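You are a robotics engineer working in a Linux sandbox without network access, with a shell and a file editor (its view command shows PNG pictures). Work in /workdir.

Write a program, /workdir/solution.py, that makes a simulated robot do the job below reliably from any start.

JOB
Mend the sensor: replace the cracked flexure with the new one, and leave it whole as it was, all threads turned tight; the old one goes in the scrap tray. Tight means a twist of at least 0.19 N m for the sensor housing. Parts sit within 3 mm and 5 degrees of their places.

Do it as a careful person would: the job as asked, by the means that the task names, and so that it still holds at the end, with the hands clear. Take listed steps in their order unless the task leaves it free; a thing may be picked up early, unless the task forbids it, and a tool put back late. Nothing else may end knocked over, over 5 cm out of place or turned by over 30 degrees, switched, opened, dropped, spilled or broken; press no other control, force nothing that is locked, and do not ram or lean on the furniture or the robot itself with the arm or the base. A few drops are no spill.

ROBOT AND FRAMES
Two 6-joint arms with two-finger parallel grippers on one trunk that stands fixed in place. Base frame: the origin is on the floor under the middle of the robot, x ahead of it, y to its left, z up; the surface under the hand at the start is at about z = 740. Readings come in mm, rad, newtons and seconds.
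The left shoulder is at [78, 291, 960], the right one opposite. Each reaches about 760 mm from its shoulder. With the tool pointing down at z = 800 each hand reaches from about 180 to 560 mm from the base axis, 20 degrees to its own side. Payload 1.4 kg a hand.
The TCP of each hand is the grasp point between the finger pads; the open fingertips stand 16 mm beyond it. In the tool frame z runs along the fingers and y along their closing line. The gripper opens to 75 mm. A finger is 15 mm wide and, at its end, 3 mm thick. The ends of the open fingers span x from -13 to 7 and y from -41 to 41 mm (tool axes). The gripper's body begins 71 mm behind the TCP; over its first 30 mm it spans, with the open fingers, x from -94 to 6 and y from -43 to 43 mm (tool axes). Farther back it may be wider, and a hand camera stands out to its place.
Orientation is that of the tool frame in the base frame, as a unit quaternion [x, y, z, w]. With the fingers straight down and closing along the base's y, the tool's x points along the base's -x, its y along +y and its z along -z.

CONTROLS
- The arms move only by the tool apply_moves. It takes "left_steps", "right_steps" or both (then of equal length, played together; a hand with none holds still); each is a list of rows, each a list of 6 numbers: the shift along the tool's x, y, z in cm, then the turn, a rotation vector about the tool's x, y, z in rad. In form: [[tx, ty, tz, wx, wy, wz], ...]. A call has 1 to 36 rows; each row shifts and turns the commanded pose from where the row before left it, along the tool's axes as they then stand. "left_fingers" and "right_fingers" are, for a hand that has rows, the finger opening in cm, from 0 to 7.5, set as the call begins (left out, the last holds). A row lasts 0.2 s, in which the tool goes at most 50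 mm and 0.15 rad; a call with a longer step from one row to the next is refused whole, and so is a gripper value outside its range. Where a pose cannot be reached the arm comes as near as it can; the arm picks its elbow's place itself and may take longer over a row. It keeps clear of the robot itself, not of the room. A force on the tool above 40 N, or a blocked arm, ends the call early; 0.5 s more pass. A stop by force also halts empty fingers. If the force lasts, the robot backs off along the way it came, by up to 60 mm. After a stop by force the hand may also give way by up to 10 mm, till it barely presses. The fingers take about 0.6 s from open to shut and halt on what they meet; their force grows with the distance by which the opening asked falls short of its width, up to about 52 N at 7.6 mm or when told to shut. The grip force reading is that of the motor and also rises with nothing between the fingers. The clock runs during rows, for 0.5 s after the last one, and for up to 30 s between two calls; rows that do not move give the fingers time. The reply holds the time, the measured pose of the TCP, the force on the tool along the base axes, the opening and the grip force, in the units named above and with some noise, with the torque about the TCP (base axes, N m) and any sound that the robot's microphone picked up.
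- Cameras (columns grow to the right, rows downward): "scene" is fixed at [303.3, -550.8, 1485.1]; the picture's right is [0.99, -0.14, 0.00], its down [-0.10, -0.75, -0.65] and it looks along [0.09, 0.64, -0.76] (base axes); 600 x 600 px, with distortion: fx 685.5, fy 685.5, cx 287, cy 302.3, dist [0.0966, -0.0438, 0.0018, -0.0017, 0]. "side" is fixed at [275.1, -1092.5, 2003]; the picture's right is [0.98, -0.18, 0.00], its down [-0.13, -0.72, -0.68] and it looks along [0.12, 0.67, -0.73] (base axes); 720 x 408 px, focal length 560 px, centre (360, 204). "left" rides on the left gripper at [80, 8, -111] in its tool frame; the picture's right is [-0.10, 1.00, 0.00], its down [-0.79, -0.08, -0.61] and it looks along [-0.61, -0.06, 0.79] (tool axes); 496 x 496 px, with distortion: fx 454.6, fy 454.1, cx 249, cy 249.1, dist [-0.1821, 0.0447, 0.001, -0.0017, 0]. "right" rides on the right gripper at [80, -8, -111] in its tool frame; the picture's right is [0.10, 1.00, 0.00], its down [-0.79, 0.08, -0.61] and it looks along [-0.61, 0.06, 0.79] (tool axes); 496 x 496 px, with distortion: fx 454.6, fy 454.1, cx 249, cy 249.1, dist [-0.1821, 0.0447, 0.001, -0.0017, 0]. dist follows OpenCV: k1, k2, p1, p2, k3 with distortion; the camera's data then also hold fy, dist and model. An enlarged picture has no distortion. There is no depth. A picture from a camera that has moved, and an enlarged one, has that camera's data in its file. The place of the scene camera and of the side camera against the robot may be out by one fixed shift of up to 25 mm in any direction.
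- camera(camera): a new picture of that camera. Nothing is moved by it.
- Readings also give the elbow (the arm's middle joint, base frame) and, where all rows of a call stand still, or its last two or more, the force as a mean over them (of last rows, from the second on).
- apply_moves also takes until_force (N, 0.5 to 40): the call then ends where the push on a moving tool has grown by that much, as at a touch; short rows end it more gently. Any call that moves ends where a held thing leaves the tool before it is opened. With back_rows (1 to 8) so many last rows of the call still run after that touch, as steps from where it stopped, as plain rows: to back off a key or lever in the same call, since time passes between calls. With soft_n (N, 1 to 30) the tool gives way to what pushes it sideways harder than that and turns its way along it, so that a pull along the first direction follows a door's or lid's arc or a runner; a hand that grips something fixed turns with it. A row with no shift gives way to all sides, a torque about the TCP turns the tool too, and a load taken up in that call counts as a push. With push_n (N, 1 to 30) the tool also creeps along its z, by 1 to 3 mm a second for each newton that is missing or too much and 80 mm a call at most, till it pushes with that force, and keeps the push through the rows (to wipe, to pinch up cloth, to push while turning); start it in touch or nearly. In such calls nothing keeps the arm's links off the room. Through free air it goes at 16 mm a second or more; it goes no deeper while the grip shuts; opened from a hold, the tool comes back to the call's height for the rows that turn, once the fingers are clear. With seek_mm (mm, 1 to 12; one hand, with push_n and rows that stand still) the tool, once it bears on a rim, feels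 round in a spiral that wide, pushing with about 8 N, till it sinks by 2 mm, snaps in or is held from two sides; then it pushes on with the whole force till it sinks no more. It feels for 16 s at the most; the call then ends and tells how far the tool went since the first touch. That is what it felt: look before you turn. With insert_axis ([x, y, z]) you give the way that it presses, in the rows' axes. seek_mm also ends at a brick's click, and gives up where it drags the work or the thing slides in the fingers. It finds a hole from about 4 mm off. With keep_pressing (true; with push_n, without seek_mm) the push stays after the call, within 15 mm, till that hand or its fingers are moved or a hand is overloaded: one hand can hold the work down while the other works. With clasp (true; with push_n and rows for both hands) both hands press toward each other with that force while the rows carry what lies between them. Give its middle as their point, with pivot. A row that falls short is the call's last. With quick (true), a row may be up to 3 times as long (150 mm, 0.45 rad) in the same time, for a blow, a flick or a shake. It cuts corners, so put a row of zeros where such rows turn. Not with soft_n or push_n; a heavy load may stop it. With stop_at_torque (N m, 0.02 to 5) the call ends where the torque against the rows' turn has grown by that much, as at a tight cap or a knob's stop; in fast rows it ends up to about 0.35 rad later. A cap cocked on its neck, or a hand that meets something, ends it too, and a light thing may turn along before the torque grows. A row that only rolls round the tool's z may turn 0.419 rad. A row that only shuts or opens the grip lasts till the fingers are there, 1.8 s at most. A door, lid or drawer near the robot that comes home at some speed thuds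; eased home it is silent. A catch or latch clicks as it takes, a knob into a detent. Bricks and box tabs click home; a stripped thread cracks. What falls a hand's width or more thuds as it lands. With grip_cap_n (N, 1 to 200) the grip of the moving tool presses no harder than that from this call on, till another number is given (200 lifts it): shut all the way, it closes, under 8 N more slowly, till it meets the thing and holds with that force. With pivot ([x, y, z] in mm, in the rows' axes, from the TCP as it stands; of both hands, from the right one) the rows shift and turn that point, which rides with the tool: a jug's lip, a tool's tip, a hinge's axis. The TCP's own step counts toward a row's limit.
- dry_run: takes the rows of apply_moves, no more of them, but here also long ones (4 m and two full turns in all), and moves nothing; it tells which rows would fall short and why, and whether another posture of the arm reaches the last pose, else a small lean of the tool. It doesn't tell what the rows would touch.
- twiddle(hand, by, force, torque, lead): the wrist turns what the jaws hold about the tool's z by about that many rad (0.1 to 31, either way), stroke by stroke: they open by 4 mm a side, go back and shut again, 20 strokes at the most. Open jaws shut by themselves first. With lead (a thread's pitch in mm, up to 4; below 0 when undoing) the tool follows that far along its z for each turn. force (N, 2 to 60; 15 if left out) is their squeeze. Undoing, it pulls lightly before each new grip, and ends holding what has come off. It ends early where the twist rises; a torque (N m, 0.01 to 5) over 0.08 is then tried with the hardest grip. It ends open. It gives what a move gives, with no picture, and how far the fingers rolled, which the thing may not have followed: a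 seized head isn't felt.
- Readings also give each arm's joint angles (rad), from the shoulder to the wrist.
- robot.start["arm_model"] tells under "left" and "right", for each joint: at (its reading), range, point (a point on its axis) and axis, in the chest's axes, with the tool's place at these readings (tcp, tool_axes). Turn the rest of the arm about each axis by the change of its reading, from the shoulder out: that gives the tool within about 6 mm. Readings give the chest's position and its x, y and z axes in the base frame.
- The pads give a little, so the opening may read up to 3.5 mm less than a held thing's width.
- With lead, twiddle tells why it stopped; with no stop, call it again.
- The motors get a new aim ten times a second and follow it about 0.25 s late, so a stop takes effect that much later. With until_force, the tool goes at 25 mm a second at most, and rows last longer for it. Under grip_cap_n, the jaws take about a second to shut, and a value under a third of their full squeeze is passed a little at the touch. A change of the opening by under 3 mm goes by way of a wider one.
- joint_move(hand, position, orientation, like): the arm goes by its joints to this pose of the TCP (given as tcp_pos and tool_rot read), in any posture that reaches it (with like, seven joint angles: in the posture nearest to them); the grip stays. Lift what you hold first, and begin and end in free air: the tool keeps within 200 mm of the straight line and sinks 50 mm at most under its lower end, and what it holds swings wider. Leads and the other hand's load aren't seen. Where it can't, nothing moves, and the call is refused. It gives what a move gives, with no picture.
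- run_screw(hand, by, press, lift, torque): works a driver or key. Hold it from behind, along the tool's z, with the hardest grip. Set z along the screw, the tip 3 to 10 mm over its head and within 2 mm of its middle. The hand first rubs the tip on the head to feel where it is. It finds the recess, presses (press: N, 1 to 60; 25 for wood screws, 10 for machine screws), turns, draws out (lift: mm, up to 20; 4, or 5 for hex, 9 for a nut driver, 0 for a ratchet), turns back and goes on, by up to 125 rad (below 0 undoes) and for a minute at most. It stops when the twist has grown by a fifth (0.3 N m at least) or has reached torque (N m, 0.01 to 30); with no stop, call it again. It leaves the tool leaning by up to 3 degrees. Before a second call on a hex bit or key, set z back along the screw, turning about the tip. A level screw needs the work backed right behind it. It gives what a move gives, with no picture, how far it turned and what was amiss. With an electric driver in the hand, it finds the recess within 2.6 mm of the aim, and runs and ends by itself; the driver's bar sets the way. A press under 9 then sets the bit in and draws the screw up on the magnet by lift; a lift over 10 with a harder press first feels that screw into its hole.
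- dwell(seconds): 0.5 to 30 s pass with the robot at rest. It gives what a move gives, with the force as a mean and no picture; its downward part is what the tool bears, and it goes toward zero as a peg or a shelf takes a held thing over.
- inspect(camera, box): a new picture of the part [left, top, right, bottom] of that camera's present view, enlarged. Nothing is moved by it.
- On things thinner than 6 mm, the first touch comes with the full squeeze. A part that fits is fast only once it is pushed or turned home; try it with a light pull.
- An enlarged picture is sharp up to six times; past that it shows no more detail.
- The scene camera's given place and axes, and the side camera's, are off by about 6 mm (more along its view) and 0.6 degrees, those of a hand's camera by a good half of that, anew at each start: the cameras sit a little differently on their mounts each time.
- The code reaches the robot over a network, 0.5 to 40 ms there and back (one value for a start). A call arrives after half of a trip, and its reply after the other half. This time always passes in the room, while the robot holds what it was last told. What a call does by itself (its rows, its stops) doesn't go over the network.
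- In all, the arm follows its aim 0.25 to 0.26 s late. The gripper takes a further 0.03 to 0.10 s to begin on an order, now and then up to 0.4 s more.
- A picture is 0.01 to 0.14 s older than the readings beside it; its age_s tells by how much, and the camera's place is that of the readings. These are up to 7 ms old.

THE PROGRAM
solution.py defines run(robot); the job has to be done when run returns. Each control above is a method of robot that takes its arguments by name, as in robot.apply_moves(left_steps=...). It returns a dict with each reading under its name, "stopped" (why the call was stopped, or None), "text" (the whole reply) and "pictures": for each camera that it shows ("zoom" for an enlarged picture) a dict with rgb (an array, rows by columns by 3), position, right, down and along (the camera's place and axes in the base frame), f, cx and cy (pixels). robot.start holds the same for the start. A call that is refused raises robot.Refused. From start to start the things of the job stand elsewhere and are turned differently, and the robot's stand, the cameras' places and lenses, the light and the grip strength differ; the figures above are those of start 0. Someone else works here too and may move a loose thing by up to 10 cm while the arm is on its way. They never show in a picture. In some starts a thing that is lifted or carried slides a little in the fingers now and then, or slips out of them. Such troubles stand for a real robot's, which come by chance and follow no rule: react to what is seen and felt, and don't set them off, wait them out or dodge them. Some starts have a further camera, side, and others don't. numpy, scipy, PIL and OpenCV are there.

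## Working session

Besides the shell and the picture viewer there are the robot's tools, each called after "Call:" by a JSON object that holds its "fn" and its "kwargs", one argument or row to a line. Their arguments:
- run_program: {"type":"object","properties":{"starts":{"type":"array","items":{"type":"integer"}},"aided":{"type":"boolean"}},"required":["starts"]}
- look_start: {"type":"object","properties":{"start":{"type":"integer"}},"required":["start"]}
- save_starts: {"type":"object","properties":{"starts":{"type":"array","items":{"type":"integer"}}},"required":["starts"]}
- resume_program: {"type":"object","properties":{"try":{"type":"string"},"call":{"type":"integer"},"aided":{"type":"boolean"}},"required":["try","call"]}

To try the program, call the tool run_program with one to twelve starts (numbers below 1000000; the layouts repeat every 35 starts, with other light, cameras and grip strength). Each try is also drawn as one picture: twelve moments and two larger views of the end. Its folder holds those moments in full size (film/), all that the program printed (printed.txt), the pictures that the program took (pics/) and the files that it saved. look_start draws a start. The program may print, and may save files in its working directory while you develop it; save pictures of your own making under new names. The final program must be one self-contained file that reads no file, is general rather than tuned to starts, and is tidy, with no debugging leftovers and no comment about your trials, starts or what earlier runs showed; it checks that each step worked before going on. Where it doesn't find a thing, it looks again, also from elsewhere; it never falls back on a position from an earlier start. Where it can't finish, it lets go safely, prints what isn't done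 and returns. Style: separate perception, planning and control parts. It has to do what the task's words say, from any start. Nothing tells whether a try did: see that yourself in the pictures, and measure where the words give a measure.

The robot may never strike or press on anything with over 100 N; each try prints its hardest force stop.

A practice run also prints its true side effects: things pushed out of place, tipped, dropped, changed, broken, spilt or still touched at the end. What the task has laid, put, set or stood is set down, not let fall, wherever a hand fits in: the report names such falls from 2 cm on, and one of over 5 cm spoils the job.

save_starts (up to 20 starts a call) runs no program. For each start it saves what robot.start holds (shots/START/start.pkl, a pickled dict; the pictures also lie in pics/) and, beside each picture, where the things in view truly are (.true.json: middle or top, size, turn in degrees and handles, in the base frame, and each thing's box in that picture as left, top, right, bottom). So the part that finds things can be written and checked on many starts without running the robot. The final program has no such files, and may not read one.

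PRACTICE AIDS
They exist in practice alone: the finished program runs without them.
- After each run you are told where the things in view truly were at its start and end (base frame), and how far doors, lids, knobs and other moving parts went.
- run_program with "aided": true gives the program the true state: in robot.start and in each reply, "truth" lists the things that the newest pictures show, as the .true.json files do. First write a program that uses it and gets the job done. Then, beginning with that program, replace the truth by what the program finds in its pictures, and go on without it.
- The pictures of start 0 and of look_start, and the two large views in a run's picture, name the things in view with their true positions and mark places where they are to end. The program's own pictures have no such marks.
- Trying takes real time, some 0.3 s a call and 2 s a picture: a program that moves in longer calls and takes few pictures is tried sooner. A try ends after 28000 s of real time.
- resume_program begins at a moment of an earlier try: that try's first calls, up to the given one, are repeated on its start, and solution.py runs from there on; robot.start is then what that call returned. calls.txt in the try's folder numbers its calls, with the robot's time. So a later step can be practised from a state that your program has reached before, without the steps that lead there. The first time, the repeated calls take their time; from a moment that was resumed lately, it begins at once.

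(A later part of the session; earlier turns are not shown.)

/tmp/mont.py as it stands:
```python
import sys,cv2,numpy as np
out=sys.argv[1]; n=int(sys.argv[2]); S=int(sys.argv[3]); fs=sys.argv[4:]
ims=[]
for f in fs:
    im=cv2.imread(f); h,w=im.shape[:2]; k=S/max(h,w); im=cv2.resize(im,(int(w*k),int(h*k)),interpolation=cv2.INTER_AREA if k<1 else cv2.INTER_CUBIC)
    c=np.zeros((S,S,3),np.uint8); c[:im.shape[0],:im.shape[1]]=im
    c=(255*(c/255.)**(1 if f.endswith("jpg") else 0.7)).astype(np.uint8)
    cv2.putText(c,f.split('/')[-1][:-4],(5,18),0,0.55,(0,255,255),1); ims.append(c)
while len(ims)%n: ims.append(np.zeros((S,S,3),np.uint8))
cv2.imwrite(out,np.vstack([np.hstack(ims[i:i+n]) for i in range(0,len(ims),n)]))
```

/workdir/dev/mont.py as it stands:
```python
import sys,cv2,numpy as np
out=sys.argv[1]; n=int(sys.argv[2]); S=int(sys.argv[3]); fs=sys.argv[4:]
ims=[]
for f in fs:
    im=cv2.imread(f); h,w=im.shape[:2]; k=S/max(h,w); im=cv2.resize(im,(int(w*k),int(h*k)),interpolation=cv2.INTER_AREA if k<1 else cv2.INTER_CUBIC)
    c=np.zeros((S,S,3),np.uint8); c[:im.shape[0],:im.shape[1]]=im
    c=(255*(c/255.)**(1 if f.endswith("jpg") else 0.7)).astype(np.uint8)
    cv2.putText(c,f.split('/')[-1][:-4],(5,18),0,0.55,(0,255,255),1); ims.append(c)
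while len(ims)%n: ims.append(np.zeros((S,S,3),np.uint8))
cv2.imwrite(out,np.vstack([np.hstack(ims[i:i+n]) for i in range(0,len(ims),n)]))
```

```bash
cd /workdir; for s in 188 193; do echo == $s; grep -n -v "dry_run\|camera$\|apply_moves$" runs/048_start$s/calls.txt | head -20; ls runs/048_start$s/pics/*.png | xargs -n1 basename | sed 's/.png//' | tr '\n' ' '; echo; done; for s in 185 190; do ls runs/048_start$s/pics/*.png | xargs -n1 basename | sed 's/.png//' | tr '\n' ' '; echo; done
```

```text
== 188
000_left 000_right 000_scene 000_side 007_left 011_left 015_left 018_left 022_left 026_left 030_left 032_left 034_left 040_left 043_left 046_left 055_left 059_left 062_left 066_left 069_left 071_left 082_left 089_left 114_left 117_left 123_left 127_left 129_left 131_left 135_left 139_left 144_left 148_left 150_left 152_left 159_left 162_left 168_left 171_left 173_left 175_left 181_left 190_left 193_left 196_left 198_left 200_left 205_left 208_left 210_left 216_left 219_left 221_left 223_left 226_left 230_left 232_left 240_left 243_left 246_left 248_left 252_left 255_left 257_left 267_left 270_left 273_left 276_left 278_left 283_left 289_left 318_left 321_left 323_left 325_left 331_left 335_left 337_left 342_left 345_left 
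== 193
000_left 000_right 000_scene 000_side 006_right 010_right 014_right 018_right 021_right 025_right 029_right 032_right 034_right 039_right 043_right 045_right 051_right 055_right 058_right 062_right 065_right 067_right 078_right 085_right 116_right 119_right 126_right 130_right 132_right 134_right 138_right 142_right 147_right 153_left 156_left 160_left 163_left 165_left 168_left 173_left 176_left 182_left 185_left 187_left 189_left 196_left 204_left 208_left 211_left 213_left 216_left 219_left 225_right 227_right 229_right 236_right 239_right 241_right 247_right 251_right 253_right 255_right 260_right 263_right 265_right 274_right 277_right 279_right 281_right 288_right 291_right 293_right 300_right 304_right 307_right 309_right 311_right 319_right 326_right 353_right 356_right 358_right 360_right 366_right 369_right 371_right 378_right 381_right 
000_left 000_right 000_scene 000_side 007_right 010_right 014_right 018_right 022_right 026_right 029_right 032_right 034_right 039_right 043_right 045_right 052_right 056_right 059_right 063_right 066_right 068_right 079_right 086_right 117_right 120_right 126_right 130_right 132_right 134_right 138_right 142_right 150_right 155_left 159_left 162_left 165_left 168_left 170_left 176_left 180_left 185_left 188_left 191_left 193_left 199_left 202_left 204_left 212_left 215_left 217_left 220_left 226_left 229_left 231_left 242_left 249_left 258_left 267_left 276_left 284_left 287_left 290_left 300_left 310_left 318_left 329_left 336_left 343_left 346_left 352_left 355_left 359_left 362_left 364_left 367_left 370_left 373_left 378_left 381_left 385_left 388_left 390_left 392_left 395_left 398_left 403_left 407_left 410_left 413_left 415_left 417_left 420_left 423_left 425_left 433_left 436_left 438_left 440_left 445_left 448_left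 450_left 456_left 459_left 461_left 463_left 469_left 472_left 474_left 484_left 487_left 489_left 491_left 494_left 497_left 499_left 512_left 515_left 518_left 520_left 522_left 528_left 533_left 561_left 564_left 567_left 569_left 575_left 578_left 580_left 585_left 588_left 
000_left 000_right 000_scene 000_side 007_left 011_left 015_left 019_left 023_left 026_left 030_left 034_left 037_left 039_left 047_left 050_left 053_left 059_left 063_left 066_left 070_left 073_left 075_left 086_left 093_left 123_left 126_left 132_left 135_left 138_left 140_left 146_left 150_left 155_left 159_left 161_left 163_left 167_left 171_left 176_left 182_right 185_right 188_right 191_right 194_right 196_right 200_right 203_right 205_right 213_right 217_right 219_right 221_right 227_right 230_right 232_right 239_right 242_right 244_right 247_right 251_right 254_right 256_right 258_right 264_right 268_right 270_right 276_right 279_right 283_right 285_right 287_right 295_right 301_right 328_right 331_right 333_right 335_right 339_right 342_right 344_right 350_right 353_right 
```

View /workdir/runs/048_start185/film.png

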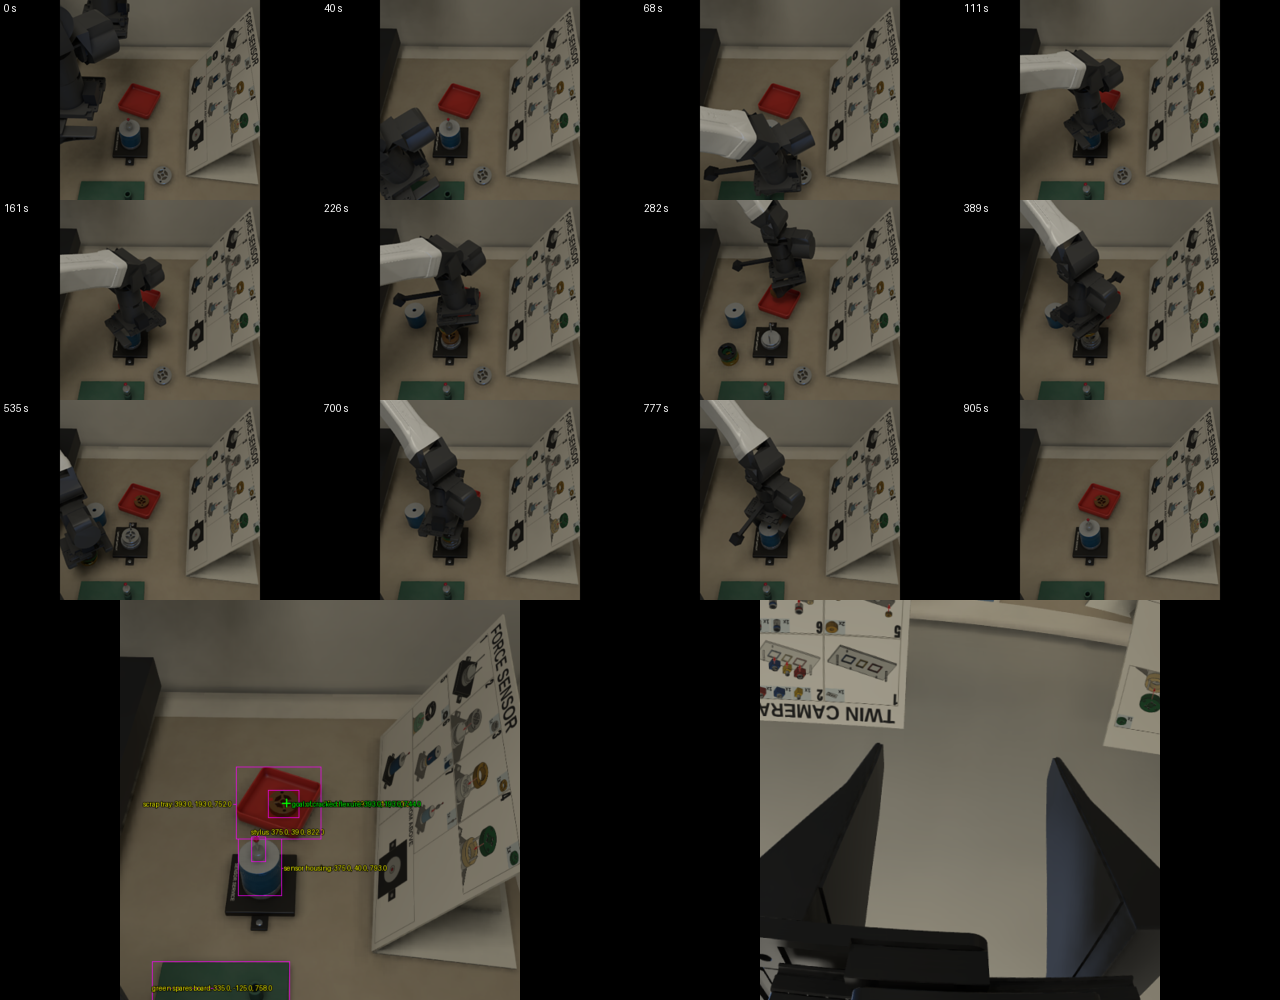

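```bash
cd /workdir; P=runs/048_start185/pics; python dev/mont.py /tmp/m185.png 8 190 $(for n in 220 226 229 231 242 276 284 287 290 300 336 346 352 355 364 370 373 378 381 390 395 398 403 415 423 425 433 440 445 450 456 461 463 469 474 484 491 497 499 512; do echo $P/${n}_left.png; done); A=runs/048_start188/pics; B=runs/048_start193/pics; C=runs/048_start190/pics; python dev/mont.py /tmp/m188.png 8 190 $(for n in 144 152 159 162 168 171 175 181 190 193 196 200 205 208 210 216; do echo $A/${n}_left.png; done) $(for n in 165 168 173 176 182 189 196 204 208 211 213 216 219; do echo $B/${n}_left.png; done) $B/225_right.png $B/229_right.png $B/236_right.png $C/132_left.png $C/239_right.png $C/244_right.png $C/247_right.png $C/251_right.png $C/254_right.png $C/258_right.png $C/264_right.png
```

```text
(no output)
```

View /tmp/m185.png

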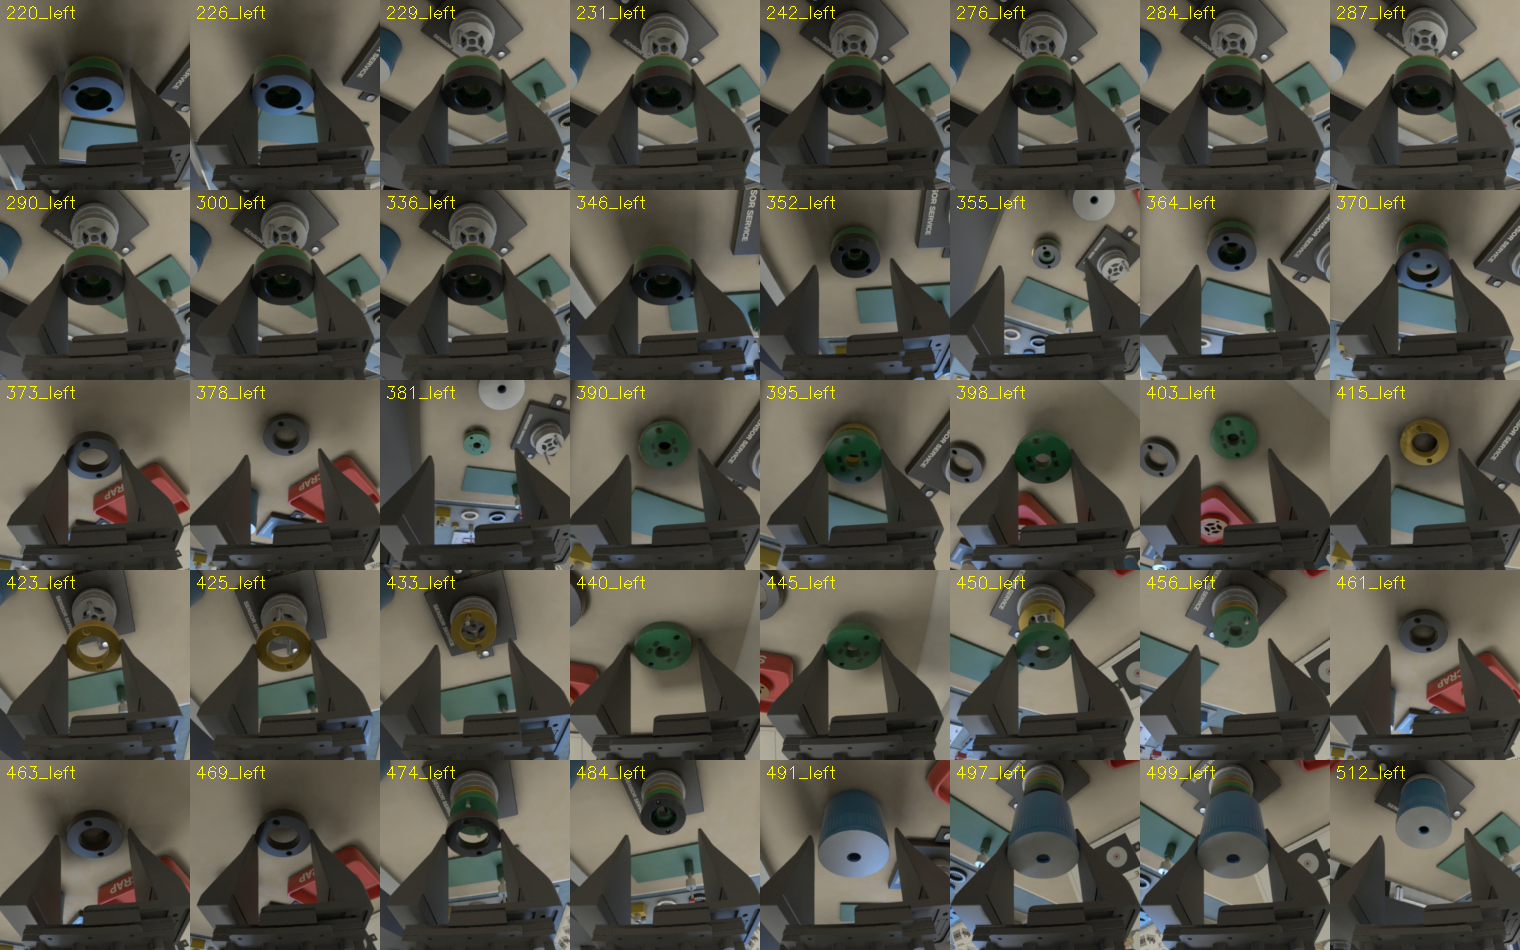

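View /tmp/m188.png

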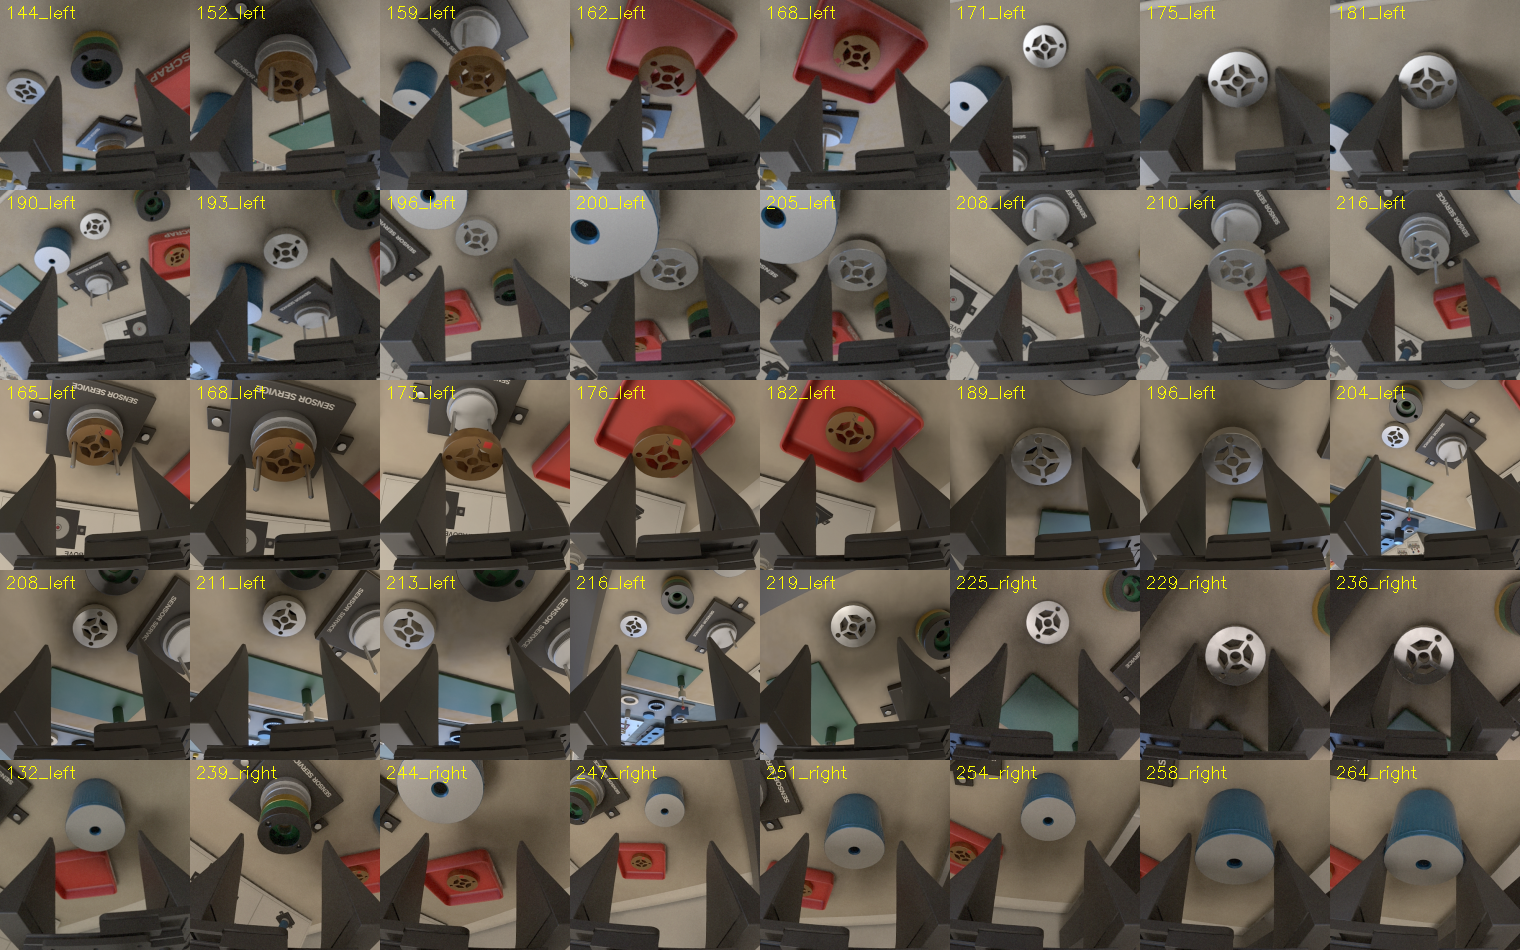

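```bash
cd /workdir; grep -H "left the tool" runs/0[34]*_start*/printed.txt | sed 's/; the commanded.*//' | cut -c1-190 | tail -40; echo; grep -n "grip_cap_n\|squeeze\|GRIP" solution.py | head -30
```

```text
runs/034_start27/printed.txt:Trying again: the right hand was stopped: stopped in row 9 (right hand): the held thing left the tool
runs/037_start117/printed.txt:Trying again: the left hand was stopped: stopped in row 11 (left hand): the held thing left the tool
runs/037_start118/printed.txt:Trying again: the left hand was stopped: stopped in row 14 (left hand): the held thing left the tool
runs/039_start126/printed.txt:Trying again: the left hand was stopped: stopped in row 16 (left hand): the held thing left the tool
runs/039_start135/printed.txt:Trying again: the left hand was stopped: stopped in row 8 (left hand): the held thing left the tool
runs/044_start143/printed.txt:Trying again: the left hand was stopped: stopped in row 11 (left hand): the held thing left the tool
runs/045_start153/printed.txt:Trying again: the left hand was stopped: stopped in row 14 (left hand): the held thing left the tool
runs/045_start154/printed.txt:Trying again: the left hand was stopped: stopped in row 13 (left hand): the held thing left the tool
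runs/045_start154/printed.txt:Trying again: the left hand was stopped: stopped in row 5 (left hand): the held thing left the tool
runs/045_start154/printed.txt:Trying again: the left hand was stopped: stopped in row 3 (left hand): the held thing left the tool
runs/045_start154/printed.txt:While setting down the brass spacer: the left hand was stopped: stopped in row 7 (left hand): the held thing left the tool
runs/045_start155/printed.txt:Trying again: the right hand was stopped: stopped in row 12 (right hand): the held thing left the tool
runs/045_start158/printed.txt:Trying again: the right hand was stopped: stopped in row 8 (right hand): the held thing left the tool
runs/046_start163/printed.txt:Trying again: the left hand was stopped: stopped in row 12 (left hand): the held thing left the tool
runs/046_start167/printed.txt:Trying again: the right hand was stopped: stopped in row 12 (right hand): the held thing left the tool
runs/048_start188/printed.txt:Trying again: the left hand was stopped: stopped in row 11 (left hand): the held thing left the tool
runs/048_start193/printed.txt:Trying again: the left hand was stopped: stopped in row 11 (left hand): the held thing left the tool

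1289:        self.play([self.aim] * 5, 0, grip_cap_n=force)
1985:GRIP, TURNING_GRIP, HARD_GRIP = 40, 28, 45  # N
2045:        self.grip(hand, pile, GRIP)
2167:        self.grip(hand, pile, HARD_GRIP if bench.tight else TURNING_GRIP)
2182:            self.regrip(hand, pitch, low, TURNING_GRIP, stroke < 2)
2203:        self.grip(hand, pile, TURNING_GRIP)
2211:            self.regrip(hand, pitch, high, TURNING_GRIP, stroke < 2)
2229:            self.regrip(hand, pitch, (low + high) / 2, TURNING_GRIP, False)
```

```bash
cd /workdir; for s in 163 167; do echo == $s; grep -n -B7 -A2 "left the tool" runs/046_start$s/printed.txt | cut -c1-260 | head -30; done
```

```text
== 163
1:Trying again: the left hand was stopped: stopped in row 12 (left hand): the held thing left the tool; the commanded pose is now the measured one.
2-Trying again: the brass spacer has slid out of the fingers.
3-The housing resists with 0.55 N m.
== 167
1:Trying again: the right hand was stopped: stopped in row 12 (right hand): the held thing left the tool; the commanded pose is now the measured one.
2-The housing resists with 0.69 N m.
3-The sensor is mended and the cracked flexure lies in the scrap tray.
```

```bash
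cd /workdir; for d in runs/047_start* runs/048_start*; do cmp -s solution.py $d/solution.py || echo "differs: $d"; done; python -m py_compile solution.py && echo compiles; grep -n "^import\|^from" solution.py; grep -n -i "open(\|pickle\|truth\|imwrite\|imread\|np\.load\|debug\|trial" solution.py | head; grep -h "resists" runs/047_start*/printed.txt runs/048_start*/printed.txt | awk '{print $5}' | sort -n | sed -n '1p;$p'; grep -L "Trying again" runs/047_start*/printed.txt runs/048_start*/printed.txt | wc -l; grep -c "is mended" runs/047_start*/printed.txt runs/048_start*/printed.txt | grep -c ":1"
```

```text
compiles
6:import collections
7:import copy
8:import itertools
10:import cv2
11:import numpy as np
12:from scipy.spatial.transform import Rotation
1285:    def open(self, gap):
1998:            hand.open(pile.opening)
2104:        hand.open(pile.opening)
2144:        hand.open(75)
2183:        hand.open(75)
2207:                hand.open(75)
2212:        hand.open(75)
2400:        hand.open(pile.opening)
0.42
0.75
18
24
```

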